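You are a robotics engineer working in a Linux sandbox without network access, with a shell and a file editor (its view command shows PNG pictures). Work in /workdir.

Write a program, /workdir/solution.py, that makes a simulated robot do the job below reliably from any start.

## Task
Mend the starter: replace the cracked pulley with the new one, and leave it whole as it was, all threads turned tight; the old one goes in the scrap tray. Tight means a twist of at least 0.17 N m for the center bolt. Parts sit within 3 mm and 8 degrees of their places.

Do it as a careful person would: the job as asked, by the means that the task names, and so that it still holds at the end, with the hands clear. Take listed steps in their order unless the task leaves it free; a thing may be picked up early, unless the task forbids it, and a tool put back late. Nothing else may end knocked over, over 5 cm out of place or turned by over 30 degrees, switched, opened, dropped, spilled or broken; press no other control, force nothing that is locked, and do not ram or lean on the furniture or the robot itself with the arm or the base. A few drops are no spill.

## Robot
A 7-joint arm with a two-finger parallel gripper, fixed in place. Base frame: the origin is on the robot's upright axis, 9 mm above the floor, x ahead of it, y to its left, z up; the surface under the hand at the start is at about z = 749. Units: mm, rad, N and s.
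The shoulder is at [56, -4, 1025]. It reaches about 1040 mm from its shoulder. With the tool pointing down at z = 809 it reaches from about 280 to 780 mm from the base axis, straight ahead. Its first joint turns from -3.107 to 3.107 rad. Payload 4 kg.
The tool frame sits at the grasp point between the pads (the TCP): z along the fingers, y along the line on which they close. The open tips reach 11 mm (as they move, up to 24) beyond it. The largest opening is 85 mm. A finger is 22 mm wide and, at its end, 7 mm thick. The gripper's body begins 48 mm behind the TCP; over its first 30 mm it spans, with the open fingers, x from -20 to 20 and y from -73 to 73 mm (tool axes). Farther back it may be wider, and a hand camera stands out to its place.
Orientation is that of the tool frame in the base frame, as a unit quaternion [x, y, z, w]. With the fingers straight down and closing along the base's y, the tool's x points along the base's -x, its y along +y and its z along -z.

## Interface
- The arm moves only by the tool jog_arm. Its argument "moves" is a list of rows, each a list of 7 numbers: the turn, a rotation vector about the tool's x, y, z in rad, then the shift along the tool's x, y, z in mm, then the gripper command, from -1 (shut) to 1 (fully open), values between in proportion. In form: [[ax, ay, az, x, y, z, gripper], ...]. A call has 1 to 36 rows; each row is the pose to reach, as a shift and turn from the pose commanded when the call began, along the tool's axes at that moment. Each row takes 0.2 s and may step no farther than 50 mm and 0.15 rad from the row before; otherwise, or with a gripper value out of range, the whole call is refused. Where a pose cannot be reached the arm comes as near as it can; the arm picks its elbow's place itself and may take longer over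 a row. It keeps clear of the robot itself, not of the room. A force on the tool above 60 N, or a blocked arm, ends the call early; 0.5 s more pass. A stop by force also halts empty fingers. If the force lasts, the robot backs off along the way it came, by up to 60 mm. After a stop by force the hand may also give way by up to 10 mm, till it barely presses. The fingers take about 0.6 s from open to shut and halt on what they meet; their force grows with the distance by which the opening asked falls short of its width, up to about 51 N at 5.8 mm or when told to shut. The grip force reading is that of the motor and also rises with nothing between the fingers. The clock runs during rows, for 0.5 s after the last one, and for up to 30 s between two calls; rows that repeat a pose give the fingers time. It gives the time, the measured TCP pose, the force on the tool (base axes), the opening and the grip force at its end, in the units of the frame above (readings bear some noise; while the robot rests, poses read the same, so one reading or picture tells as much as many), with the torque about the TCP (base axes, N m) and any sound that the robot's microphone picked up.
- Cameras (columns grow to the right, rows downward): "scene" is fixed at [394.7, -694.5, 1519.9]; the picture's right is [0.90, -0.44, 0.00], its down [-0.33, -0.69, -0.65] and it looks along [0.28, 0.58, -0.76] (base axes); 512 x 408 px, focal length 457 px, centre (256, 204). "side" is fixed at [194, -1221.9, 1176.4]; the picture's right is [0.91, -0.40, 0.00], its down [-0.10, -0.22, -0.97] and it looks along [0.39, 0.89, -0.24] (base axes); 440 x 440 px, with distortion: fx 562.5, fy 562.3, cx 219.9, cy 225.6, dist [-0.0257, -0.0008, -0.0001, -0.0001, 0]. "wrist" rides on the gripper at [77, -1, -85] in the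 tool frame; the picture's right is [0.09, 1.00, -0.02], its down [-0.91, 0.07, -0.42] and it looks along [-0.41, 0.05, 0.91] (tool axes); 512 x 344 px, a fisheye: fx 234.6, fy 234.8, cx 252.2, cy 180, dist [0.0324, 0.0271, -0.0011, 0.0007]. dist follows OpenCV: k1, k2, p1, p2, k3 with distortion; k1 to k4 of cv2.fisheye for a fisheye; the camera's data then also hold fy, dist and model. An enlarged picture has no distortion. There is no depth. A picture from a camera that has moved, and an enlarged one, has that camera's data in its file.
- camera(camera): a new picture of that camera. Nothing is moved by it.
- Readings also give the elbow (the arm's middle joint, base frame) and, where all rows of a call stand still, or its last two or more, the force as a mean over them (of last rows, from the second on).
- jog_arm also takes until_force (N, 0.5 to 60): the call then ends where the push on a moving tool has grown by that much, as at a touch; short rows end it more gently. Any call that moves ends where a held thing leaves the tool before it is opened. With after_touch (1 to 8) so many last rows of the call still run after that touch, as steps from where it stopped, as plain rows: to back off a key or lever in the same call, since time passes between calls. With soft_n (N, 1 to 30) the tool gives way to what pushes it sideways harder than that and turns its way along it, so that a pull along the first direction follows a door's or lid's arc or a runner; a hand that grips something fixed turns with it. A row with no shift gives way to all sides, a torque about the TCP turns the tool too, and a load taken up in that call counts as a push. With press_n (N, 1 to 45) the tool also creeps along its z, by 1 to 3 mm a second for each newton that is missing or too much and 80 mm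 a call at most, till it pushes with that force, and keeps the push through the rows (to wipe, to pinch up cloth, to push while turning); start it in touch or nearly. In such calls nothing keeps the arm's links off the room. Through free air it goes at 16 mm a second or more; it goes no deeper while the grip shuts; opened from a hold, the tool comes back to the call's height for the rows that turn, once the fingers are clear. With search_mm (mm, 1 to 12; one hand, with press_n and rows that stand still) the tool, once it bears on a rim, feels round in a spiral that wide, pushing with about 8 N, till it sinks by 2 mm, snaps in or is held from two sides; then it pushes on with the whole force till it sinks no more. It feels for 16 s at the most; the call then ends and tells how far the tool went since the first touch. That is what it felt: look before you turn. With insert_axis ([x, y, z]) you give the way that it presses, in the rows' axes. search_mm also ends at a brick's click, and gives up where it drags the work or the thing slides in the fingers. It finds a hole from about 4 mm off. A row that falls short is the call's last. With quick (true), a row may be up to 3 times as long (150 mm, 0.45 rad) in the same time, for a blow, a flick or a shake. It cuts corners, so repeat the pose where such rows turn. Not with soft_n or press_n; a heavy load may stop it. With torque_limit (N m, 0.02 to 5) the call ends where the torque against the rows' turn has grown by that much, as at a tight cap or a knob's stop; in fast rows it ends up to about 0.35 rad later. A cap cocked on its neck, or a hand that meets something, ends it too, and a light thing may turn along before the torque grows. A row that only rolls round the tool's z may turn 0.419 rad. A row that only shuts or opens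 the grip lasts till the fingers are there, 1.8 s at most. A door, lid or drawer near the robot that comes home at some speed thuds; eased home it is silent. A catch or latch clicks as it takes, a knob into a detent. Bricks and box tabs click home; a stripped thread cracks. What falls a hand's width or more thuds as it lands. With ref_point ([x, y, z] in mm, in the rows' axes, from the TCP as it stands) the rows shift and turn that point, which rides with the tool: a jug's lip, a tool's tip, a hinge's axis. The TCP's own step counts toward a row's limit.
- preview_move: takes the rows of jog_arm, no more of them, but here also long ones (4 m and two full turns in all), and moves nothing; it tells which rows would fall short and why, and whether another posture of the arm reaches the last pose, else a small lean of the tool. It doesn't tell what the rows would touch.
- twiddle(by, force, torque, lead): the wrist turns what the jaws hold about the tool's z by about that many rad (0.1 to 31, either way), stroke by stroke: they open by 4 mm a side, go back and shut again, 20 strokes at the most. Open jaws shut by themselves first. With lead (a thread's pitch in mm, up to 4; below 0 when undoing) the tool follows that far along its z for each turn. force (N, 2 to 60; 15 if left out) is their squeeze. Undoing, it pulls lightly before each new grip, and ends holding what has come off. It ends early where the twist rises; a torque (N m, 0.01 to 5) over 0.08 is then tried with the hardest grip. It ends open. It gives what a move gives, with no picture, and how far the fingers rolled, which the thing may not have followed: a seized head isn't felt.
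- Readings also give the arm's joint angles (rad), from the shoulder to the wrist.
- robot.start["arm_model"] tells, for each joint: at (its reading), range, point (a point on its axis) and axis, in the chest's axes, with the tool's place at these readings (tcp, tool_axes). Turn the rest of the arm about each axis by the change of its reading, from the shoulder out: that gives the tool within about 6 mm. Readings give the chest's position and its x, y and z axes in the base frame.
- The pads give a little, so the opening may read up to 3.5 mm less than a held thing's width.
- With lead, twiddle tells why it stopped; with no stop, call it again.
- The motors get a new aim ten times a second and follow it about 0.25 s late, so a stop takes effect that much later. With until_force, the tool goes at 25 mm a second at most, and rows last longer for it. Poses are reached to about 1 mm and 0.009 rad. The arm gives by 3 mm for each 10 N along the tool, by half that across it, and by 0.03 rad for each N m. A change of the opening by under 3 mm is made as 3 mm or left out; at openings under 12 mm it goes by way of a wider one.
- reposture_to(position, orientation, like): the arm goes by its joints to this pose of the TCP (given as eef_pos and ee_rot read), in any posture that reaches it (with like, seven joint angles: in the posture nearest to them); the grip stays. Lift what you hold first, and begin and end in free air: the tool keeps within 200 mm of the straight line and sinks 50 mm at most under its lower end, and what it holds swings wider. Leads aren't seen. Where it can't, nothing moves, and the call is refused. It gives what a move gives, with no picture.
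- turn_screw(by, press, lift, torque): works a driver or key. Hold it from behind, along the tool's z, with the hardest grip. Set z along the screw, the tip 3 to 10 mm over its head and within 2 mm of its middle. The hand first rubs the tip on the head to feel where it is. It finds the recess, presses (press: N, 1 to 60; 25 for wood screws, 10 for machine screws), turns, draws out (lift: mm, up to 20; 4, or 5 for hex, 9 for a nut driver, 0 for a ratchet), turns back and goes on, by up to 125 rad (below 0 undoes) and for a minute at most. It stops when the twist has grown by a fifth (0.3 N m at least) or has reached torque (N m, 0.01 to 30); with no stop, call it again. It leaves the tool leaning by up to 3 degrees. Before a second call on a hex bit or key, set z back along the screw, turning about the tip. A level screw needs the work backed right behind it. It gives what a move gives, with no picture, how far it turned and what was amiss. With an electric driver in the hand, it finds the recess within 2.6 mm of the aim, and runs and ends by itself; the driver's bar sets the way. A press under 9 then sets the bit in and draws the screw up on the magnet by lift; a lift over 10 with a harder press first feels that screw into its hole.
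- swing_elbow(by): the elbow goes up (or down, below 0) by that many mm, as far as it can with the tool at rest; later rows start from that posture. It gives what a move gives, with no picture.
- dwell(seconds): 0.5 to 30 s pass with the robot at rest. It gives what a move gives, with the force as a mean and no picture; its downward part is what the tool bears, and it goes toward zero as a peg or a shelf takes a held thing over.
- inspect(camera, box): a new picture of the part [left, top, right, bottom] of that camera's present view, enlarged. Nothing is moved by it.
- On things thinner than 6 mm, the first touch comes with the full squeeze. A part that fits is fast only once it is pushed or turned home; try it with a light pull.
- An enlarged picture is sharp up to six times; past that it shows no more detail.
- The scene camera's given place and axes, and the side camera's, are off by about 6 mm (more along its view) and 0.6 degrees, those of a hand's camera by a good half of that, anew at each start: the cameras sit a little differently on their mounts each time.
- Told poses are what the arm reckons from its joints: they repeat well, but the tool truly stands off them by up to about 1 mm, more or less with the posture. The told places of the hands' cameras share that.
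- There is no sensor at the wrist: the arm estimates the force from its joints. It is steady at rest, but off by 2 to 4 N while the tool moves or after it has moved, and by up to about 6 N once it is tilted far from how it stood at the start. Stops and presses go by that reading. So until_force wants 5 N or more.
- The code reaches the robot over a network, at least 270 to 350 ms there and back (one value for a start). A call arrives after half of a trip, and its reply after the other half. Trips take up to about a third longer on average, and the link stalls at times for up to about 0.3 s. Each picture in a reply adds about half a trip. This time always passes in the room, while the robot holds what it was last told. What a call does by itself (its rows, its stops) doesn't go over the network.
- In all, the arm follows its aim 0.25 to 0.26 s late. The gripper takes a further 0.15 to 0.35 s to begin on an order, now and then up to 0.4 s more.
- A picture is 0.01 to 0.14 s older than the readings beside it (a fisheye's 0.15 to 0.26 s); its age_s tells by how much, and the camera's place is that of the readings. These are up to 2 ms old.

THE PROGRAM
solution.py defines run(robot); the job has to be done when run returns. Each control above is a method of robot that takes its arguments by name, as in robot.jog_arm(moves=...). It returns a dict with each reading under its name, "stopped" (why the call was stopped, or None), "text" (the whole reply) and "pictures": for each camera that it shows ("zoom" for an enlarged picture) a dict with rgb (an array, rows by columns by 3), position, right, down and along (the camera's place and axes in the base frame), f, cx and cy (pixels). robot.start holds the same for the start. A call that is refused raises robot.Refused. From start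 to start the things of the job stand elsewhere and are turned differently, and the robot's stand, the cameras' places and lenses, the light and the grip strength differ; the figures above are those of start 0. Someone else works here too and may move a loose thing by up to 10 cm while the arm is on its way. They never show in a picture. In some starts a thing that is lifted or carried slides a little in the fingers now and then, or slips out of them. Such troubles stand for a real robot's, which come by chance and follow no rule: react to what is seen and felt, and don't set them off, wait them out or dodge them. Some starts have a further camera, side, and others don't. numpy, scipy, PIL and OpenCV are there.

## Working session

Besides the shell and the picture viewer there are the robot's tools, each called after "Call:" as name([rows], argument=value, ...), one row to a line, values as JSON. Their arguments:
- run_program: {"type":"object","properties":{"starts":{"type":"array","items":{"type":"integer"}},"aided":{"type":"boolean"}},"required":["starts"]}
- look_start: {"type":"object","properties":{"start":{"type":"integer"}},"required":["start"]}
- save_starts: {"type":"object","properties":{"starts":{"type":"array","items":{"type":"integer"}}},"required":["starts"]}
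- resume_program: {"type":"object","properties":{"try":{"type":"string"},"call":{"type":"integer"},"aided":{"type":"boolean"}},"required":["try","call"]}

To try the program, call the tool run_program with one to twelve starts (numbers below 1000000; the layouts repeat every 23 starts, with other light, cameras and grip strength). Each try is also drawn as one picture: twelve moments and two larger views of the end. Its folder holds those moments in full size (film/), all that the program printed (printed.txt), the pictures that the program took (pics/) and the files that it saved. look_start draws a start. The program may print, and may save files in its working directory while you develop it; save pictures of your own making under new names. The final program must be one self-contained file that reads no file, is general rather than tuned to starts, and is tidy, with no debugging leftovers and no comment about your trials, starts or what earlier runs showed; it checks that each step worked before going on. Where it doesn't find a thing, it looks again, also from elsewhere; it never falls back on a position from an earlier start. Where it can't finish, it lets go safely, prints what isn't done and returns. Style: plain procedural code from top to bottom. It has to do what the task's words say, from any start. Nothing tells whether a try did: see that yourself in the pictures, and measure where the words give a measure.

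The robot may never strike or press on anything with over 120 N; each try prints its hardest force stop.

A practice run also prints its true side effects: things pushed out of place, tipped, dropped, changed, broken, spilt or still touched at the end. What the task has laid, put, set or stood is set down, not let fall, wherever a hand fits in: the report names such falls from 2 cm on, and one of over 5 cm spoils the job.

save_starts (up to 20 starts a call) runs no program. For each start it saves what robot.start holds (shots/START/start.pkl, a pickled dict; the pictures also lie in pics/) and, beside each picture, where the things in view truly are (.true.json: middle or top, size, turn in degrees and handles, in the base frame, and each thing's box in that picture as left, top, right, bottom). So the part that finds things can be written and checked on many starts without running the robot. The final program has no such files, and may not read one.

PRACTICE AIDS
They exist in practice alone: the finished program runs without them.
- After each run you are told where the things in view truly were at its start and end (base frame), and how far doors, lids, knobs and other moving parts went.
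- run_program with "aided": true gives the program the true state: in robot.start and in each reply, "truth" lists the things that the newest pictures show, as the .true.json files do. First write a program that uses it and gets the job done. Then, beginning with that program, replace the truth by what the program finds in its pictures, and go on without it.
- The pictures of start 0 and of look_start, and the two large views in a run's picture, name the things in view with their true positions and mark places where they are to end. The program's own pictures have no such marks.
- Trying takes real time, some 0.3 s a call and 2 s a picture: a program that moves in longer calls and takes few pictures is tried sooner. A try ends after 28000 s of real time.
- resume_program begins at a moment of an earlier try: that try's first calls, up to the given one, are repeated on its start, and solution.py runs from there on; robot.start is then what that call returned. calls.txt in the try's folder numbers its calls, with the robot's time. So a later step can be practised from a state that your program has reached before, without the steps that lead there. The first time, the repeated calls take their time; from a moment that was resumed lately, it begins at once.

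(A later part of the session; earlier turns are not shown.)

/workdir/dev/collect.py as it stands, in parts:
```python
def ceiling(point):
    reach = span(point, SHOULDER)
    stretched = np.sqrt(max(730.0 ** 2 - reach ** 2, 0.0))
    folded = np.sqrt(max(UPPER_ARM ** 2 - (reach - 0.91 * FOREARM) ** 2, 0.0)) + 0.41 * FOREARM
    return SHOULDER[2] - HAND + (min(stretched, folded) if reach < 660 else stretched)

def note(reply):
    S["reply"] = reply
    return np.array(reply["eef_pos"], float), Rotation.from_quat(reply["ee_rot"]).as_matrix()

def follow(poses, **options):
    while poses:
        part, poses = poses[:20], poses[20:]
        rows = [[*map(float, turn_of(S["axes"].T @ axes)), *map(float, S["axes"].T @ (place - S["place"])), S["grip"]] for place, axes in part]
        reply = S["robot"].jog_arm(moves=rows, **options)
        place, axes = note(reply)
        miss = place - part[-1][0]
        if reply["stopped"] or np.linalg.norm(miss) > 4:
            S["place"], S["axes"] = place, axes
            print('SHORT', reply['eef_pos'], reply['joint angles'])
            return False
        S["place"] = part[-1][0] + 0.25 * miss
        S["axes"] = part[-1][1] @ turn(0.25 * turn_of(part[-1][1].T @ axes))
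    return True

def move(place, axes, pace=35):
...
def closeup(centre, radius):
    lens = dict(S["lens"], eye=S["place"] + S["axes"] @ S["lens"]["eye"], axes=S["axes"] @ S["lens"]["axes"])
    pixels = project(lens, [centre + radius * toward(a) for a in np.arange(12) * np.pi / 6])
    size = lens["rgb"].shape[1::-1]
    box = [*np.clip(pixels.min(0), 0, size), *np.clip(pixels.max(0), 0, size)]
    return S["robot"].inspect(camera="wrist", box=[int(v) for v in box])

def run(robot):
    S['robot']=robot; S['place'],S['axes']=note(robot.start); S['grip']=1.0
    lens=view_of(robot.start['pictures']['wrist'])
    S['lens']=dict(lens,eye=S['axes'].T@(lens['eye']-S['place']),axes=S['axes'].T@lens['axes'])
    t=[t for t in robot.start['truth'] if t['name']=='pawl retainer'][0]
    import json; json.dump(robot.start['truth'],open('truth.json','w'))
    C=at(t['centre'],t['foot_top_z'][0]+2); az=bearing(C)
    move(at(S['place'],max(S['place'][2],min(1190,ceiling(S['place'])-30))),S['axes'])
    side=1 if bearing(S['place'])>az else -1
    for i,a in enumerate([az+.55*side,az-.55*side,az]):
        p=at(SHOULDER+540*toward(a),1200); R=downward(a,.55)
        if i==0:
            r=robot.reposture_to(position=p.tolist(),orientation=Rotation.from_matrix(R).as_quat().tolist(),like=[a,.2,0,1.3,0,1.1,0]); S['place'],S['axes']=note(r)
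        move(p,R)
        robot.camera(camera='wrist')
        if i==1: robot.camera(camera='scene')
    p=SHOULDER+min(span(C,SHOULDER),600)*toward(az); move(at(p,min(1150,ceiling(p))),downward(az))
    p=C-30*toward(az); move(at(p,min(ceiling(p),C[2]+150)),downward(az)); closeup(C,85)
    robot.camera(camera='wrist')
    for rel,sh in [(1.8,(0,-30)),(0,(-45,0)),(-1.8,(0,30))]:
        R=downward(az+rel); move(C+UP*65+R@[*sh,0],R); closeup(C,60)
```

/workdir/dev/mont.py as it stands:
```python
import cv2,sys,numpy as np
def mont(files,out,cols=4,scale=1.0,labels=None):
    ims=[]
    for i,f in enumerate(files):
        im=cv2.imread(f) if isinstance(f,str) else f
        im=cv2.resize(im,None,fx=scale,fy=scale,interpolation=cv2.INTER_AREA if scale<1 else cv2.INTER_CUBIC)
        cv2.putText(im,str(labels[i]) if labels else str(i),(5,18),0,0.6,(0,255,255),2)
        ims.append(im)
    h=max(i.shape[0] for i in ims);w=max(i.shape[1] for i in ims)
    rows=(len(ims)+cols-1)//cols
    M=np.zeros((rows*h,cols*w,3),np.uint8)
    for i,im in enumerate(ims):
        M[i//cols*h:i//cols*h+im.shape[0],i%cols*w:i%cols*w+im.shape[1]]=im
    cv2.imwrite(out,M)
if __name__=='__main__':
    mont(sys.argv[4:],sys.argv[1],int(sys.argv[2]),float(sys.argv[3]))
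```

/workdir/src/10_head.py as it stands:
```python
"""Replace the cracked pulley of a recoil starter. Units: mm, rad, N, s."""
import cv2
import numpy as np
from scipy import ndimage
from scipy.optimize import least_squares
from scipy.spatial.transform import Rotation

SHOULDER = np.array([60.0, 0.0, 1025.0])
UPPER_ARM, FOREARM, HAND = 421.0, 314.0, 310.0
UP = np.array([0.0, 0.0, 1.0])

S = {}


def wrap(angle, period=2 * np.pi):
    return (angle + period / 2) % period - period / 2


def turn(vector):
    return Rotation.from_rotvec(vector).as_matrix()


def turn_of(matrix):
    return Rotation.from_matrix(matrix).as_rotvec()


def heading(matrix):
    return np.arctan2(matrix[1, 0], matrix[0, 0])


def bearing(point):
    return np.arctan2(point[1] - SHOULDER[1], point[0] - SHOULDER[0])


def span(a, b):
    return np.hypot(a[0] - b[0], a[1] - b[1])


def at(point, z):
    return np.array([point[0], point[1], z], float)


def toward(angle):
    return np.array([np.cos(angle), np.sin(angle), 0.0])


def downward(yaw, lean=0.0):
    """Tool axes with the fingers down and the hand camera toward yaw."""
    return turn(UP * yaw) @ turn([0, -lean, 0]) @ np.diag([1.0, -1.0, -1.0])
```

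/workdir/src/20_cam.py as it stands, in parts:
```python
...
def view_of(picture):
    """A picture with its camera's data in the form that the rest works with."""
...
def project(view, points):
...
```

View /workdir/dev/a.png

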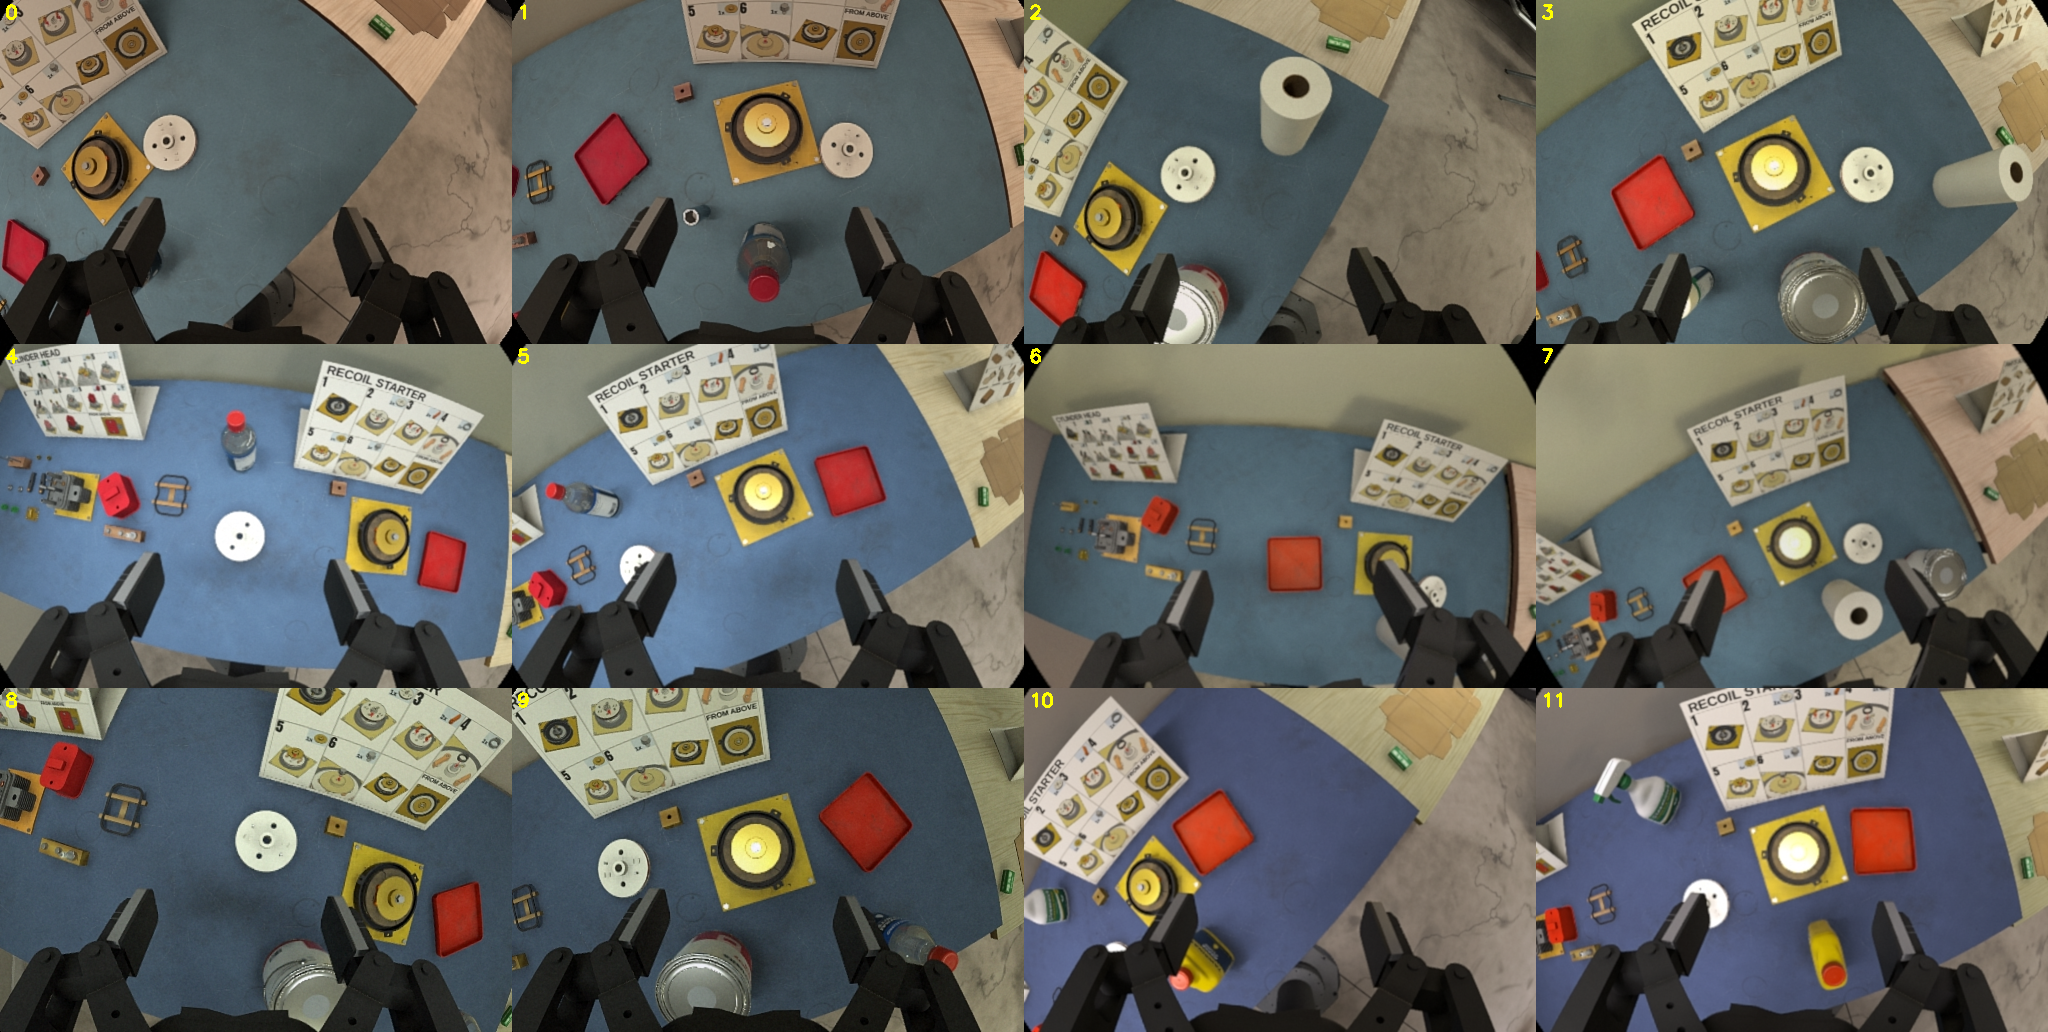

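View /workdir/dev/b.png

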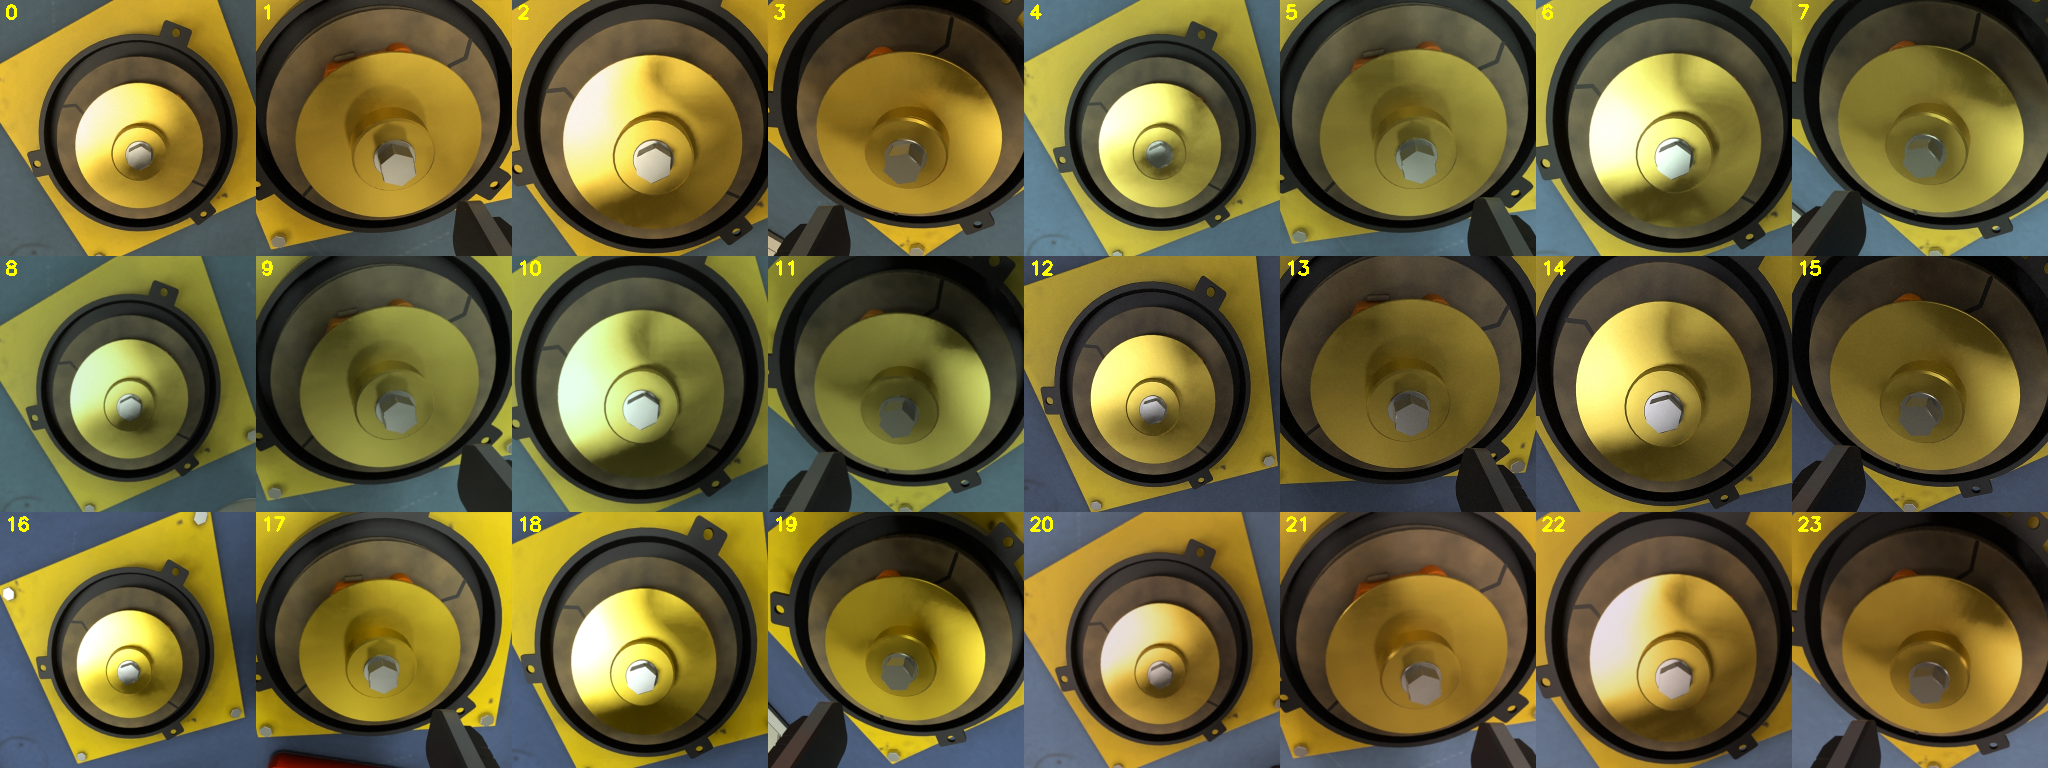

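```bash
cd /workdir; python3 - <<'E'
s=open('dev/collect.py').read()
s=s[:s.index('def run(robot)')].replace("print('SHORT', reply['eef_pos'], reply['joint angles'])","log('SHORT', reply['eef_pos'], reply['ft_force'], reply['opening'], (reply['stopped'] or 'reach')[:70])")
s=s.replace('''    S["reply"] = reply
''','''    S["reply"] = reply
    ex=[l for l in reply['text'].split('\\n') if not l.startswith(('chest','elbow','joint','time_s','eef_pos','ee_rot','ft_force','torque','opening','grip_force','mean force','stopped in'))]
    if ex: log('  note',ex)
''')
s+='''
def log(*a):
    print(S.get('reply',{}).get('time_s'),*a,file=open('log.txt','a'))
T={}
def see(tag,centre,radius):
    r=closeup(centre,radius); S['n']=S.get('n',0)+1
    new={}
    for t in r['truth']:
        if 'centre' in t: new.setdefault(t['name'],[]).append(t)
        elif t['name']=='scrap tray': T['tray']=t
    T.update(new)
    import json
    print(json.dumps(dict(tag=tag,truth=r['truth'],pos=S['reply']['eef_pos'],rot=S['reply']['ee_rot'],opening=S['reply']['opening'])),file=open('seen.json','a'))
    log(tag,S['reply']['eef_pos'],S['reply']['opening'],[(x['name'][:10],x['centre'],x['yaw'],x['tilt']) for x in r['truth'] if 'centre' in x and np.linalg.norm(np.array(x['centre'])-centre)<radius+5])
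def near(name,p): return min(T[name],key=lambda t:np.linalg.norm(np.array(t['centre'])-p))
def grip(w):
    S['grip']=w/42.5-1; follow([(S['place'],S['axes'])])
def line(p,step,**kw):
    a=S['place'];n=int(max(1,np.ceil(np.linalg.norm(p-a)/step)))
    return follow([(a+(p-a)*k/n,S['axes']) for k in range(1,n+1)],**kw)
def hop(p,R,z,pace=30):
    move(at(S['place'],z),S['axes'],pace); move(at(p,z),R,pace); move(p,R,pace)
def nearyaw(y,p,period=np.pi): return bearing(p)+wrap(y-bearing(p),period)
def run(robot):
    rad=np.radians
    S['robot']=robot; S['place'],S['axes']=note(robot.start); S['grip']=1.0
    lens=view_of(robot.start['pictures']['wrist'])
    S['lens']=dict(lens,eye=S['axes'].T@(lens['eye']-S['place']),axes=S['axes'].T@lens['axes'])
    for t in robot.start['truth']:
        if 'centre' in t: T.setdefault(t['name'],[]).append(t)
        elif t['name']=='scrap tray': T['tray']=t
    z0=T['new pulley'][0]['foot_top_z'][0]; s=T['new pulley'][0]['size'][0]/119; h=(T['center bolt'][0]['foot_top_z'][1]-z0)/78.2
    C=at(T['pawl retainer'][0]['centre'],z0); az=bearing(C); Y=rad(T['cracked pulley'][0]['yaw'])
    move(at(S['place'],max(S['place'][2],min(1190,ceiling(S['place'])-30))),S['axes'])
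    p=at(SHOULDER+540*toward(az),1200); R=downward(az,.55)
    S['place'],S['axes']=note(robot.reposture_to(position=p.tolist(),orientation=Rotation.from_matrix(R).as_quat().tolist(),like=[az,.2,0,1.3,0,1.1,0]))
    obs=[(t['centre'],max(t['size'][:2])/2+(115 if t['size'][2]>40 else 55)) for t in robot.camera(camera='wrist')['truth']+robot.start['truth'] if 'centre' in t]+[(C,180),(T['tray']['top'],160)]
    def spot():
        g=[np.array([x,y,z0]) for x in range(200,700,10) for y in range(-600,400,10)]
        g=[q for q in g if 340<span(q,SHOULDER)<span(C,SHOULDER)-40 and all(span(q,o)>r for o,r in obs)]
        q=min(g,key=lambda q:span(q,C)); obs.append((q,90)); return q
    P1,P2=spot(),spot()
    p=SHOULDER+min(span(C,SHOULDER),600)*toward(az); move(at(p,min(1150,ceiling(p))),downward(az))
    R=downward(nearyaw(Y+np.pi/2,C)); S['grip']=-.3
    move(at(C,min(ceiling(C),z0+220)),R); move(C+UP*(78*h+45),R); see('bolt',C+UP*75*h,25)
    line(C+UP*(72*h+24),6)
    for i in range(6):
        r=robot.twiddle(by=-31,force=30,lead=-1.25); S['place'],S['axes']=note(r)
        if r['stopped']: break
    S['grip']=-1; line(S['place']-UP*12,1,until_force=5); grip(52*s); line(S['place']+UP*15,5)
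    move(C+UP*(78*h+50),R); see('loose',C+UP*60*h,55)
    line(C+UP*(58*h+23),5,until_force=8); grip(0); line(S['place']+UP*30,3); see('ret held',S['place']-UP*25,50)
    hop(P1+UP*50,R,S['place'][2],20); see('ret held',S['place']-UP*25,50); line(P1+UP*15,1.5,until_force=5); grip(55); line(P1+UP*75,15); see('ret table',P1,55)
    S['grip']=36/42.5-1; hop(C+UP*(66*h+50),R,z0+66*h+50); see('open',C+UP*45*h,65); see('spring post',C+UP*60*h,20)
    line(C+UP*(57.5*h+24),5,until_force=8); grip(0); line(S['place']+UP*25,3); see('spring held',S['place']-UP*20,22)
    hop(P2+UP*45,R,S['place'][2],20); see('spring held',S['place']-UP*20,22); line(P2+UP*15,1.5,until_force=5); grip(40); line(P2+UP*70,15); see('spring table',P2,40)
    Rp=downward(nearyaw(Y,C)); S['grip']=44/42.5-1; hop(C+UP*(66*h+50),Rp,z0+66*h+50)
    line(C+UP*(44*h+23),5,until_force=8); grip(0); line(S['place']+UP*55,3); see('old held',S['place']-UP*25,65)
    Q=np.array(T['tray']['top']); Rq=downward(heading(Rp)+bearing(Q)-az)
    hop(Q+UP*75,Rq,S['place'][2],20); see('old held',S['place']-UP*25,110); Q=np.array(T['tray']['top']); move(Q+UP*75,Rq); line(Q+UP*30,2,until_force=6); grip(45); line(Q+UP*100,15); grip(85); see('old tray',Q+UP*15,110)
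    N=at(T['new pulley'][0]['centre'],z0)
    for i in range(2):
        hop(N+UP*90,downward(bearing(N)),z0+(120 if i==0 else 90)); see('new table',N+UP*15,70 if i else 150); t=T['new pulley'][0]; N=at(t['centre'],z0)
    Rn=downward(nearyaw(rad(t['yaw']),N)); S['grip']=44/42.5-1; move(N+UP*70,Rn); line(N+UP*(19*h+23),5,until_force=8); grip(0); line(S['place']+UP*20,4); see('new held',S['place']-UP*25,65)
    hop(C+UP*(85*h+35),Rp,z0+85*h+35,20); see('new held',S['place']-UP*25,65)
    line(C+UP*(44*h+15),2,until_force=12); log('seat',S['place'][2]-z0-44*h-23); grip(44); line(C+UP*(66*h+45),10); grip(85); see('new seated',C+UP*42*h,65)
    for k in (0,1):
        Rq=downward(bearing(Q)); hop(Q+UP*85,Rq,z0+120); see('pawls tray',Q+UP*20,65)
        t=near('starter pawl',Q); A=np.array(t['centre']); goal=C+36*s*toward(Y+k*np.pi)+2.9*s*toward(Y+k*np.pi+np.pi/2)
        dy=Y+k*np.pi-rad(t['yaw'])
        ya=min([rad(t['yaw'])+np.pi/2,rad(t['yaw'])-np.pi/2],key=lambda y:max(abs(wrap(y-bearing(A))),abs(wrap(y+dy-az))))
        if k==0 and max(abs(wrap(ya-bearing(A))),abs(wrap(ya+dy-az)))>2: 
            t=max(T['starter pawl'],key=lambda u:span(u['centre'],A)); A=np.array(t['centre']); dy=Y-rad(t['yaw']); ya=nearyaw(rad(t['yaw'])+np.pi/2,A)
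        o=4*toward(rad(t['yaw'])+np.pi/2); o2=4*toward(Y+k*np.pi+np.pi/2)
        S['grip']=15/42.5-1; move(A+o+UP*45,downward(ya)); line(A+o+UP*24.5,3,until_force=7); grip(0); line(S['place']+UP*20,3); see('pawl held',S['place']-UP*20,30)
        hop(goal+o2+UP*(46.5*h+40),downward(ya+dy),z0+105,20); see('pawl held',S['place']-UP*20,30)
        line(goal+o2+UP*(46.5*h+20),1.5,until_force=7); log('seat',S['place'][2]-z0-46.5*h-24.5); grip(14); line(S['place']+UP*35,6); S['grip']=1.0; move(C+UP*(66*h+45),R); see('pawl seated',C+UP*45*h,65)
    hop(P2+UP*70,R,z0+120); see('spring table',P2,100); P2=at(T['friction spring'][0]['centre'],z0); S['grip']=36/42.5-1; move(P2+UP*50,R); line(P2+UP*27,4,until_force=8); grip(0)
    hop(C+UP*(66*h+37),R,z0+66*h+40,20); see('spring held',S['place']-UP*20,22); line(C+UP*(55*h+20),1.5,until_force=6); log('seat',S['place'][2]-z0-55*h-27); grip(36); line(S['place']+UP*35,8); see('spring post',C+UP*60*h,25)
    S['grip']=1.0; hop(P1+UP*75,R,z0+120); see('ret table',P1,100); P1=at(T['pawl retainer'][0]['centre'],z0); S['grip']=52/42.5-1; move(P1+UP*60,R); line(P1+UP*(4*h+23),4,until_force=8); grip(0)
    hop(C+UP*(70*h+35),R,z0+70*h+40,20); see('ret held',S['place']-UP*25,50); line(C+UP*(58*h+15),1.5,until_force=6); log('seat',S['place'][2]-z0-58*h-23); grip(52); line(C+UP*(78*h+50),8); see('loose',C+UP*60*h,55)
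    t=T['center bolt'][0]; S['grip']=-.35; R=downward(nearyaw(rad(t['yaw'])+np.pi/2,C,np.pi/3)); move(S['place'],R); line(at(C,t['foot_top_z'][1]+18),5)
    for i in range(6):
        r=robot.twiddle(by=31,force=30,lead=1.25,torque=0.3); S['place'],S['axes']=note(r); log(r['eef_pos'],r['torque'])
        if r['stopped']: break
    S['grip']=-.3; line(S['place']+UP*30,5); S['grip']=1.0; move(S['place'],S['axes']); see('end',C+UP*60*h,65)
'''
open('dev/aided.py','w').write(s)
E
cat src/10_head.py src/20_cam.py dev/aided.py > solution.py
```

```text
(no output)
```

Call:
run_program(starts=[0,4,14,15,16,18,19,21], aided=true)

```text
start 0: the program ran to its end; ended at 703 s after 161 calls; force stops 0; side effects: none; picture: runs/010_start0/film.png
truly, at the start (base frame, mm): new pulley middle [638.0, -400.0, 764.0], turned 13.0 degrees; starter pawl middle [666.0, -261.0, 795.0], turned -93.0 degrees; starter pawl middle [664.0, -189.0, 795.0], turned 87.0 degrees; pawl retainer middle [665.0, -225.0, 810.0], turned -93.0 degrees; center bolt middle [665.0, -225.0, 814.0], turned -93.0 degrees; cracked pulley middle [665.0, -225.0, 789.0], turned -93.0 degrees; scrap tray top [683.0, 38.0, 753.0], turned -73.0 degrees; brake fluid bottle middle [410.0, 58.0, 859.0], turned -39.0 degrees; paint can middle [411.0, -184.0, 826.0], turned 20.0 degrees; scrap tray middle [683.0, 38.0, 760.0], turned -73.0 degrees
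truly, at the end (base frame, mm): new pulley middle [665.0, -225.0, 789.0], turned -93.0 degrees; starter pawl middle [666.0, -260.0, 795.0], turned -92.0 degrees; starter pawl middle [664.0, -189.0, 795.0], turned 87.0 degrees; pawl retainer middle [665.0, -224.0, 810.0], turned -93.0 degrees; center bolt middle [665.0, -225.0, 815.0], turned 58.0 degrees; cracked pulley middle [683.0, 38.0, 768.0], turned -69.0 degrees; scrap tray top [683.0, 38.0, 753.0], turned -73.0 degrees; paint can middle [411.0, -184.0, 826.0], turned 20.0 degrees; scrap tray middle [683.0, 38.0, 760.0], turned -73.0 degrees; leaflet middle [993.0, -156.0, 878.0], turned -90.0 degrees; brake fluid bottle middle [410.0, 58.0, 859.0], turned -39.0 degrees

start 4: the program ran to its end; ended at 729 s after 161 calls; force stops 0; side effects: none; picture: runs/010_start4/film.png
truly, at the start (base frame, mm): new pulley middle [638.0, -324.0, 743.0], turned -13.0 degrees; starter pawl middle [661.0, -135.0, 772.0], turned -94.0 degrees; starter pawl middle [661.0, -70.0, 772.0], turned 86.0 degrees; pawl retainer middle [661.0, -103.0, 786.0], turned -94.0 degrees; center bolt middle [661.0, -103.0, 789.0], turned -94.0 degrees; cracked pulley middle [661.0, -103.0, 766.0], turned -94.0 degrees; scrap tray top [615.0, 124.0, 733.0], turned -92.0 degrees; scrap tray middle [615.0, 124.0, 740.0], turned -92.0 degrees
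truly, at the end (base frame, mm): new pulley middle [661.0, -103.0, 766.0], turned -95.0 degrees; starter pawl middle [661.0, -136.0, 772.0], turned -95.0 degrees; starter pawl middle [661.0, -71.0, 772.0], turned 85.0 degrees; pawl retainer middle [662.0, -103.0, 786.0], turned -94.0 degrees; center bolt middle [661.0, -103.0, 789.0], turned 83.0 degrees; cracked pulley middle [615.0, 125.0, 747.0], turned -72.0 degrees; scrap tray top [615.0, 124.0, 733.0], turned -92.0 degrees; scrap tray middle [615.0, 124.0, 740.0], turned -92.0 degrees; leaflet middle [962.0, -157.0, 855.0], turned -95.0 degrees

start 14: the program ran to its end; ended at 757 s after 166 calls; force stops 0; side effects: none; picture: runs/010_start14/film.png
truly, at the start (base frame, mm): new pulley middle [304.0, -477.0, 753.0], turned -85.0 degrees; starter pawl middle [544.0, -439.0, 784.0], turned -102.0 degrees; starter pawl middle [553.0, -369.0, 784.0], turned 78.0 degrees; pawl retainer middle [548.0, -404.0, 799.0], turned -102.0 degrees; center bolt middle [548.0, -404.0, 803.0], turned -102.0 degrees; cracked pulley middle [548.0, -404.0, 778.0], turned -102.0 degrees; scrap tray top [713.0, -98.0, 742.0], turned -73.0 degrees
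truly, at the end (base frame, mm): new pulley middle [548.0, -404.0, 778.0], turned -102.0 degrees; starter pawl middle [544.0, -439.0, 784.0], turned -103.0 degrees; starter pawl middle [553.0, -369.0, 784.0], turned 78.0 degrees; pawl retainer middle [548.0, -404.0, 799.0], turned -102.0 degrees; center bolt middle [548.0, -404.0, 803.0], turned -82.0 degrees; cracked pulley middle [713.0, -99.0, 757.0], turned -71.0 degrees; scrap tray top [713.0, -98.0, 742.0], turned -73.0 degrees; leaflet middle [774.0, -516.0, 863.0], turned -109.0 degrees; scrap tray middle [713.0, -98.0, 749.0], turned -73.0 degrees

start 15: the program ran to its end; ended at 692 s after 160 calls; force stops 0; side effects: none; picture: runs/010_start15/film.png
truly, at the start (base frame, mm): new pulley middle [377.0, -425.0, 711.0], turned -98.0 degrees; starter pawl middle [603.0, -387.0, 743.0], turned -104.0 degrees; starter pawl middle [616.0, -313.0, 743.0], turned 76.0 degrees; pawl retainer middle [609.0, -350.0, 759.0], turned -104.0 degrees; center bolt middle [609.0, -350.0, 763.0], turned -104.0 degrees; cracked pulley middle [609.0, -350.0, 736.0], turned -104.0 degrees; scrap tray top [661.0, -100.0, 699.0], turned -98.0 degrees; spark plug socket middle [365.0, -123.0, 742.0], turned 136.0 degrees
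truly, at the end (base frame, mm): new pulley middle [609.0, -350.0, 736.0], turned -104.0 degrees; starter pawl middle [603.0, -387.0, 743.0], turned -104.0 degrees; starter pawl middle [616.0, -313.0, 743.0], turned 76.0 degrees; pawl retainer middle [609.0, -350.0, 759.0], turned -104.0 degrees; center bolt middle [609.0, -350.0, 763.0], turned -51.0 degrees; cracked pulley middle [661.0, -99.0, 715.0], turned -81.0 degrees; scrap tray top [661.0, -100.0, 699.0], turned -98.0 degrees; leaflet middle [859.0, -391.0, 824.0], turned -104.0 degrees; scrap tray middle [661.0, -100.0, 706.0], turned -98.0 degrees; spark plug socket middle [365.0, -123.0, 742.0], turned 136.0 degrees

start 16: the program ran to its end; ended at 627 s after 158 calls; force stops 0; side effects: none; picture: runs/010_start16/film.png
truly, at the start (base frame, mm): new pulley middle [358.0, -307.0, 672.0], turned -84.0 degrees; starter pawl middle [573.0, -318.0, 700.0], turned -102.0 degrees; pawl retainer middle [577.0, -286.0, 714.0], turned -102.0 degrees; center bolt middle [577.0, -286.0, 718.0], turned -102.0 degrees; cracked pulley middle [577.0, -286.0, 695.0], turned -102.0 degrees; scrap tray top [579.0, -39.0, 662.0], turned -88.0 degrees; scrap tray middle [579.0, -39.0, 668.0], turned -88.0 degrees; leaflet middle [747.0, -450.0, 780.0], turned -107.0 degrees
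truly, at the end (base frame, mm): new pulley middle [577.0, -286.0, 695.0], turned -101.0 degrees; starter pawl middle [573.0, -318.0, 700.0], turned -101.0 degrees; pawl retainer middle [577.0, -286.0, 714.0], turned -102.0 degrees; center bolt middle [577.0, -286.0, 718.0], turned 76.0 degrees; cracked pulley middle [579.0, -41.0, 675.0], turned -78.0 degrees; scrap tray top [579.0, -39.0, 662.0], turned -88.0 degrees; leaflet middle [747.0, -450.0, 780.0], turned -107.0 degrees; scrap tray middle [579.0, -39.0, 668.0], turned -88.0 degrees

start 18: the program ran to its end; ended at 698 s after 164 calls; force stops 0; side effects: none; picture: runs/010_start18/film.png
truly, at the start (base frame, mm): new pulley middle [532.0, -497.0, 770.0], turned -175.0 degrees; starter pawl middle [588.0, -345.0, 801.0], turned -104.0 degrees; starter pawl middle [599.0, -277.0, 801.0], turned 76.0 degrees; pawl retainer middle [593.0, -311.0, 815.0], turned -104.0 degrees; center bolt middle [593.0, -311.0, 819.0], turned -104.0 degrees; cracked pulley middle [593.0, -311.0, 794.0], turned -104.0 degrees; scrap tray top [656.0, 14.0, 760.0], turned -116.0 degrees
truly, at the end (base frame, mm): new pulley middle [594.0, -311.0, 794.0], turned 76.0 degrees; starter pawl middle [588.0, -345.0, 801.0], turned -104.0 degrees; starter pawl middle [600.0, -276.0, 801.0], turned 76.0 degrees; pawl retainer middle [593.0, -312.0, 815.0], turned -104.0 degrees; center bolt middle [593.0, -311.0, 819.0], turned -9.0 degrees; cracked pulley middle [656.0, 13.0, 774.0], turned -72.0 degrees; scrap tray top [656.0, 14.0, 760.0], turned -116.0 degrees; leaflet middle [861.0, -452.0, 883.0], turned -110.0 degrees; scrap tray middle [656.0, 14.0, 766.0], turned -116.0 degrees

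start 19: the program ran to its end; ended at 679 s after 159 calls; force stops 0; side effects: none; picture: runs/010_start19/film.png
truly, at the start (base frame, mm): new pulley middle [679.0, -387.0, 764.0], turned -180.0 degrees; starter pawl middle [671.0, -258.0, 795.0], turned -84.0 degrees; starter pawl middle [658.0, -189.0, 795.0], turned 96.0 degrees; pawl retainer middle [665.0, -223.0, 809.0], turned -84.0 degrees; center bolt middle [665.0, -223.0, 814.0], turned -84.0 degrees; cracked pulley middle [665.0, -223.0, 788.0], turned -84.0 degrees; scrap tray top [580.0, 5.0, 753.0], turned -109.0 degrees; paint can middle [399.0, -251.0, 825.0], turned 0.0 degrees
truly, at the end (base frame, mm): new pulley middle [626.0, -467.0, 764.0], turned -180.0 degrees; starter pawl middle [670.0, -254.0, 779.0], turned -70.0 degrees; starter pawl middle [660.0, -189.0, 779.0], turned 96.0 degrees; pawl retainer middle [665.0, -223.0, 809.0], turned -84.0 degrees; center bolt middle [665.0, -223.0, 814.0], turned -66.0 degrees; cracked pulley middle [580.0, 5.0, 768.0], turned -63.0 degrees; scrap tray top [580.0, 5.0, 753.0], turned -109.0 degrees; leaflet middle [903.0, -166.0, 876.0], turned -94.0 degrees; scrap tray middle [580.0, 5.0, 760.0], turned -109.0 degrees; paint can middle [399.0, -251.0, 825.0], turned 0.0 degrees

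start 21: the program ran to its end; ended at 657 s after 164 calls; force stops 0; side effects: none; picture: runs/010_start21/film.png
truly, at the start (base frame, mm): new pulley middle [643.0, -349.0, 752.0], turned 37.0 degrees; starter pawl middle [690.0, -202.0, 785.0], turned -81.0 degrees; starter pawl middle [673.0, -129.0, 785.0], turned 99.0 degrees; pawl retainer middle [682.0, -165.0, 801.0], turned -81.0 degrees; center bolt middle [682.0, -165.0, 805.0], turned -81.0 degrees; cracked pulley middle [682.0, -165.0, 778.0], turned -81.0 degrees; scrap tray top [676.0, 228.0, 741.0], turned -82.0 degrees; chain lube can middle [460.0, -115.0, 822.0], turned 69.0 degrees
truly, at the end (base frame, mm): new pulley middle [681.0, -165.0, 778.0], turned -81.0 degrees; starter pawl middle [690.0, -202.0, 785.0], turned -81.0 degrees; starter pawl middle [673.0, -129.0, 785.0], turned 99.0 degrees; pawl retainer middle [682.0, -165.0, 801.0], turned -81.0 degrees; center bolt middle [682.0, -165.0, 805.0], turned 26.0 degrees; cracked pulley middle [675.0, 228.0, 756.0], turned -50.0 degrees; scrap tray top [676.0, 229.0, 741.0], turned -82.0 degrees; chain lube can middle [460.0, -115.0, 822.0], turned 69.0 degrees; leaflet middle [959.0, -166.0, 865.0], turned -89.0 degrees; scrap tray middle [676.0, 229.0, 748.0], turned -82.0 degrees
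```

```bash
cd /workdir; grep -h "new " runs/010_start19/log.txt | cut -c1-200; for s in 0 4 14 15 16 18 19 21; do echo == $s; grep -E "note|seat " runs/010_start$s/log.txt | cut -c1-210 | awk '{printf "%s ; ", $0} END {print ""}' | sed "s/fingers rolled/fr/g; s/  note//g; s/\(seat -\?[0-9]*\.[0-9]\)[0-9]*/\1/g"; done; tail -3 runs/010_start0/log.txt | cut -c1-300
```

```text
331.6 new table [677.3, -384.8, 838.4] 85.3 [('new pulley', [679.0, -387.0, 764.0], -180.0, 0)]
336.6 new table [677.3, -384.8, 838.4] 85.3 [('new pulley', [679.0, -387.0, 764.0], -180.0, 0)]
345.1 new held [678.7, -386.7, 810.2] 0.0 []
353.6 new held [664.4, -223.3, 868.6] 0.0 []
364.2 new seated [665.0, -222.8, 858.8] 84.7 []
== 0
95.7  ['fr: -15.359', 'strokes: 6'] ; 165.4  ['fr: -12.566', 'strokes: 5'] ; 232.4  ['fr: -12.566', 'strokes: 5', 'stopped: it has come off its thread and is still held'] ; 375.7 seat -0.5 ; 409.2 seat -0.4 ; 443.2 seat -3.7 ; 475.6 seat -0.0 ; 504.2 seat 0.3 ; 574.9  ['fr: 15.533', 'strokes: 6'] ; 647.5  ['fr: 15.708', 'strokes: 6'] ; 698.4  ['fr: 6.51', 'strokes: 5', 'stopped: the twist at the wrist rose to the torque asked for'] ; 
== 4
96.8  ['fr: -15.708', 'strokes: 6'] ; 167.8  ['fr: -12.566', 'strokes: 5'] ; 237.2  ['fr: -12.566', 'strokes: 5'] ; 256.1  ['fr: -3.142', 'strokes: 2', 'stopped: it has come off its thread and is still held'] ; 393.6 seat 20.0 ; 426.7 seat -0.3 ; 459.9 seat -3.6 ; 489.0 seat 7.3 ; 517.6 seat 0.5 ; 588.4  ['fr: 15.882', 'strokes: 6'] ; 661.4  ['fr: 15.708', 'strokes: 6'] ; 723.9  ['fr: 9.652', 'strokes: 6', 'stopped: the twist at the wrist rose to the torque asked for'] ; 
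== 14
94.4  ['fr: -15.184', 'strokes: 6'] ; 164.6  ['fr: -12.566', 'strokes: 5'] ; 235.1  ['fr: -12.566', 'strokes: 5'] ; 254.4  ['fr: -3.142', 'strokes: 2', 'stopped: it has come off its thread and is still held'] ; 399.5 seat -0.9 ; 435.7 seat -3.7 ; 472.8 seat -3.7 ; 503.4 seat -1.1 ; 532.4 seat -0.8 ; 603.9  ['fr: 15.708', 'strokes: 6'] ; 664.5  ['fr: 12.566', 'strokes: 5'] ; 725.3  ['fr: 12.566', 'strokes: 5'] ; 751.9  ['fr: 2.496', 'strokes: 3', 'stopped: the twist at the wrist rose to the torque asked for'] ; 
== 15
94.7  ['fr: -15.359', 'strokes: 6'] ; 163.7  ['fr: -12.566', 'strokes: 5'] ; 230.4  ['fr: -12.566', 'strokes: 5', 'stopped: it has come off its thread and is still held'] ; 367.2 seat -0.7 ; 399.7 seat -3.6 ; 432.4 seat -3.7 ; 463.0 seat -1.2 ; 491.4 seat -0.4 ; 562.2  ['fr: 15.708', 'strokes: 6'] ; 633.8  ['fr: 15.533', 'strokes: 6'] ; 687.2  ['fr: 8.308', 'strokes: 5', 'stopped: the twist at the wrist rose to the torque asked for'] ; 
== 16
88.8  ['fr: -12.409', 'strokes: 6'] ; 158.2  ['fr: -12.566', 'strokes: 5'] ; 210.7  ['fr: -9.425', 'strokes: 4', 'stopped: it has come off its thread and is still held'] ; 346.6 seat 35.1 ; 378.5 seat 6.4 ; 410.9 seat 0.9 ; 440.8 seat -0.9 ; 470.0 seat -0.3 ; 541.1  ['fr: 16.232', 'strokes: 6'] ; 622.2  ['fr: 15.132', 'strokes: 7', 'stopped: the twist at the wrist rose to the torque asked for'] ; 
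== 18
93.2  ['fr: -15.359', 'strokes: 6'] ; 163.5  ['fr: -12.566', 'strokes: 5'] ; 230.6  ['fr: -12.566', 'strokes: 5', 'stopped: it has come off its thread and is still held'] ; 370.6 seat 0.2 ; 405.0 seat -3.6 ; 439.4 seat -0.4 ; 468.5 seat -0.6 ; 496.9 seat 0.0 ; 567.5  ['fr: 15.708', 'strokes: 6'] ; 640.3  ['fr: 15.708', 'strokes: 6'] ; 693.1  ['fr: 7.156', 'strokes: 5', 'stopped: the twist at the wrist rose to the torque asked for'] ; 
== 19
94.6  ['fr: -15.184', 'strokes: 6'] ; 165.4  ['fr: -12.566', 'strokes: 5'] ; 216.6  ['fr: -9.425', 'strokes: 4', 'stopped: it has come off its thread and is still held'] ; 328.9  ['out of reach, approached as far as the arm can: row 18 (row 18: joint 4 at its end (1 is at the shoulder); short by 9.0 mm and 0.017 rad)'] ; 335.1  ['out of reach, approached as far as the arm can: row 1 (row 1: joint 4 at its end (1 is at the shoulder); short by 3.0 mm and 0.017 rad)'] ; 348.2  ['out of reach, approached as far as the arm can: row 3 (row 3: joint 4 at its end (1 is at the shoulder); short by 9.0 mm and 0.0 rad)'] ; 359.1 seat 22.1 ; 392.3 seat -4.6 ; 425.6 seat -4.5 ; 458.3 seat -6.8 ; 489.1 seat -0.3 ; 561.8  ['fr: 15.708', 'strokes: 6'] ; 634.1  ['fr: 15.533', 'strokes: 6'] ; 674.3  ['fr: 5.62', 'strokes: 4', 'stopped: the twist at the wrist rose to the torque asked for'] ; 
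== 21
95.7  ['fr: -15.184', 'strokes: 6'] ; 166.9  ['fr: -12.566', 'strokes: 5'] ; 202.4  ['fr: -6.283', 'strokes: 3', 'stopped: it has come off its thread and is still held'] ; 348.0 seat 41.4 ; 383.9 seat 10.2 ; 420.2 seat 9.4 ; 450.9 seat -0.3 ; 480.4 seat 0.7 ; 552.4  ['fr: 15.533', 'strokes: 6'] ; 612.3  ['fr: 12.566', 'strokes: 5'] ; 652.2  ['fr: 4.294', 'strokes: 4', 'stopped: the twist at the wrist rose to the torque asked for'] ; 
698.4   note ['fingers rolled: 6.51', 'strokes: 5', 'stopped: the twist at the wrist rose to the torque asked for']
698.4 [664.9, -225.0, 846.6] [0.0, 0.1, -0.08]
702.6 end [664.7, -224.6, 876.7] 85.1 [('new pulley', [665.0, -225.0, 789.0], -93.0, 0), ('starter pa', [666.0, -260.0, 795.0], -92.0, 0), ('starter pa', [664.0, -189.0, 795.0], 87.0, 0), ('pawl retai', [665.0, -224.0, 810.0], -93.0, 0), ('center bol', [665.0, -225.0, 815.0], 58.0, 0)]
```

```bash
cd /workdir; cat > dev/held.py <<'E'
import json,sys,numpy as np
from scipy.spatial.transform import Rotation as Rot
names={'ret':'pawl retainer','spring':'friction spring','old':'cracked pulley','new':'new pulley','pawl':'starter pawl'}
for d in sys.argv[1:]:
    o=[]
    for l in open(d+'/seen.json'):
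        e=json.loads(l)
        if e['tag'].endswith('held'):
            n=names[e['tag'].split()[0]];R=Rot.from_quat(e['rot']).as_matrix()
            ts=[t for t in e['truth'] if t['name']==n]
            if not ts: o.append('-');continue
            t=min(ts,key=lambda t:np.linalg.norm(np.array(t['centre'])-e['pos']))
            v=R.T@(np.array(t['centre'])-e['pos'])
            o.append(f"{e['tag'][:3]} {v[0]:.0f},{v[2]:.0f},t{t['tilt']}")
    print(d[-7:],' | '.join(o))
E
python3 dev/held.py runs/010_*; for s in 4 16 21; do grep -B3 -m1 " seat " runs/010_start$s/log.txt | cut -c1-200; done; grep -B2 "seat 7" runs/010_start4/log.txt | cut -c1-200;  grep -B2 "seat 10" runs/010_start21/log.txt | cut -c1-200
```

```text
_start0 ret 0,20,t0 | ret 0,19,t0 | spr -0,22,t0 | spr 0,22,t0 | old 1,28,t0 | old 1,27,t0 | new -0,26,t0 | new -0,26,t0 | paw -4,24,t0 | paw -4,24,t0 | paw 4,23,t0 | paw 3,22,t0 | spr 0,21,t1 | ret 1,19,t0
start14 ret 0,20,t0 | ret 0,20,t1 | spr 1,22,t0 | spr 1,21,t1 | old 0,28,t0 | old 1,27,t0 | new -0,27,t0 | new -0,26,t0 | paw -5,24,t0 | paw -4,23,t0 | paw 5,23,t0 | paw 5,23,t0 | spr -0,21,t0 | ret -1,19,t0
start15 ret 0,19,t1 | ret -0,21,t1 | spr -0,22,t0 | spr 0,22,t0 | old -0,28,t0 | old -0,28,t0 | new 0,27,t0 | new 0,28,t0 | paw -4,24,t1 | paw -4,24,t0 | paw 4,24,t0 | paw 4,24,t0 | spr 0,21,t0 | ret -0,20,t0
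start16 ret -1,21,t1 | ret 0,20,t1 | spr -0,22,t0 | spr 0,21,t0 | old 0,27,t0 | old 0,27,t0 | new -0,27,t0 | new 0,27,t0 | paw -4,24,t0 | paw -4,24,t0 | paw 4,26,t1 | paw 4,25,t0 | spr -0,21,t0 | ret 0,19,t0
start18 ret 0,21,t0 | ret 0,20,t1 | spr -0,21,t0 | spr 0,22,t0 | old 1,28,t0 | old 1,28,t0 | new -0,28,t0 | new 1,28,t0 | paw -4,24,t0 | paw -4,24,t0 | paw 5,25,t0 | paw 4,24,t0 | spr -0,21,t0 | ret -0,20,t0
start19 ret 0,20,t0 | ret -0,20,t0 | spr 0,22,t0 | spr -0,22,t0 | old 0,26,t0 | old -0,26,t0 | new -53,46,t0 | new 238,104,t0 | paw -5,24,t0 | paw -4,24,t1 | paw 4,25,t0 | paw 5,25,t0 | spr 0,20,t0 | ret 0,19,t0
start21 ret -0,19,t0 | ret -1,19,t0 | spr -0,21,t0 | spr 0,21,t0 | old 0,28,t0 | old 1,29,t0 | new 0,27,t0 | new -0,28,t0 | paw -4,25,t1 | paw -3,25,t1 | paw 3,24,t0 | paw 4,25,t0 | spr -1,21,t0 | ret 1,20,t0
_start4 ret -1,20,t0 | ret -0,20,t0 | spr -0,22,t0 | spr 1,22,t0 | old 0,27,t0 | old 0,27,t1 | new -0,28,t0 | new -0,27,t0 | paw -5,25,t0 | paw -5,24,t0 | paw 4,24,t0 | paw 4,24,t0 | spr 1,22,t0 | ret 1,21,t0
380.4 new held [638.3, -324.2, 790.6] 27.3 [('new pulley', [638.0, -324.0, 763.0], -13.0, 0)]
388.3 new held [661.3, -102.9, 842.3] 27.3 [('new pulley', [662.0, -103.0, 815.0], -95.0, 0)]
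393.6 SHORT [661.0, -103.0, 813.0] [0.0, 0.0, 0.3] 27.3 stopped in row 20: the force on the tool changed by as much as was ask
393.6 seat 20.051150895140665
334.8 new held [358.6, -306.5, 718.6] 27.2 [('new pulley', [358.0, -306.0, 692.0], -84.0, 0)]
342.7 new held [576.6, -286.7, 770.9] 27.2 [('new pulley', [577.0, -287.0, 744.0], -102.0, 0)]
346.6 SHORT [577.3, -285.8, 756.7] [0.8, -2.0, 0.0] 27.2 stopped in row 12: the force on the tool changed by as much as was ask
346.6 seat 35.1884910485934
334.3 new held [642.9, -349.2, 799.4] 30.8 [('new pulley', [643.0, -349.0, 772.0], 37.0, 0)]
344.2 new held [681.5, -165.2, 859.5] 30.8 [('new pulley', [682.0, -165.0, 832.0], -81.0, 0)]
348.0 SHORT [681.8, -165.4, 847.0] [1.2, 1.5, -0.5] 30.8 stopped in row 12: the force on the tool changed by as much as was ask
348.0 seat 41.42455242966753
485.2 spring held [661.3, -102.4, 827.0] 20.0 [('friction s', [662.0, -102.0, 805.0], -94.0, 0)]
489.0 SHORT [661.3, -102.9, 814.3] [0.2, 0.9, -0.8] 19.6 stopped in row 13: the force on the tool changed by as much as was ask
489.0 seat 7.363938618925786
380.8 pawl held [695.4, -201.0, 823.8] 9.2 [('starter pa', [692.0, -201.0, 799.0], -81.0, 1)]
383.9 SHORT [695.0, -201.2, 819.9] [-0.2, 1.6, 2.4] 9.2 stopped in row 9: the force on the tool changed by as much as was aske
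383.9 seat 10.235038363171334
```

```bash
cd /workdir; cat > dev/lib.py <<'E'
import glob,json,sys,os,time
for f in sorted(glob.glob('/workdir/src/*.py')): exec(compile(open(f).read(),f,'exec'))
np.set_printoptions(precision=2,suppress=True,linewidth=170)
sys.path.insert(0,'/workdir/dev')
from mont import mont
def load(f):
    d=json.load(open(f[:-4]+'.json')); d['rgb']=cv2.imread(f)[:,:,::-1].copy(); return view_of(d)
def pics(d,kind): return sorted(glob.glob(f'{d}/pics/*_{kind}.png'),key=lambda f:int(os.path.basename(f).split('_')[0]))
def bgr(v): return (v['rgb'] if isinstance(v,dict) else v)[:,:,::-1].copy()
def dots(im,px,col=(0,255,0),r=1):
    for p in np.reshape(px,(-1,2)):
        if np.all(np.abs(p)<5000): cv2.circle(im,(int(round(p[0]*8)),int(round(p[1]*8))),int(r*8),col,-1,cv2.LINE_AA,3)
    return im
E
cat > dev/t1.py <<'E'
from lib import *
import pickle
ims=[]
for s,cam in [(0,'scene'),(2,'scene'),(5,'scene'),(13,'scene'),(15,'scene'),(16,'scene'),(17,'scene'),(18,'scene')]:
    d=pickle.load(open(f'../shots/{s}/start.pkl','rb'));v=view_of(d['pictures'][cam])
    p=np.array(d['eef_pos']);R=Rotation.from_quat(d['ee_rot']).as_matrix()
    c=project(v,p+UP*110);k=400/(330*v['f'][0]/np.linalg.norm(p-v['eye']))
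    M=np.array([[k,0,200-k*c[0]],[0,k,200-k*c[1]]]);im=cv2.warpAffine(bgr(v),M,(400,400),flags=cv2.INTER_CUBIC);im=(255*(im/255)**.6).astype(np.uint8)
    for z,col in [(-85,(0,255,0)),(-150,(0,0,255))]:
        P=np.array([[x,0,z] for x in range(-125,126,25)]+[[0,y,z] for y in range(-100,101,25)])@R.T+p
        dots(im,project(v,P)*k+M[:,2],col,1.5)
    ims.append(im)
mont(ims,'a.png',4)
E
cd dev; python3 t1.py
```

```text
(no output)
```

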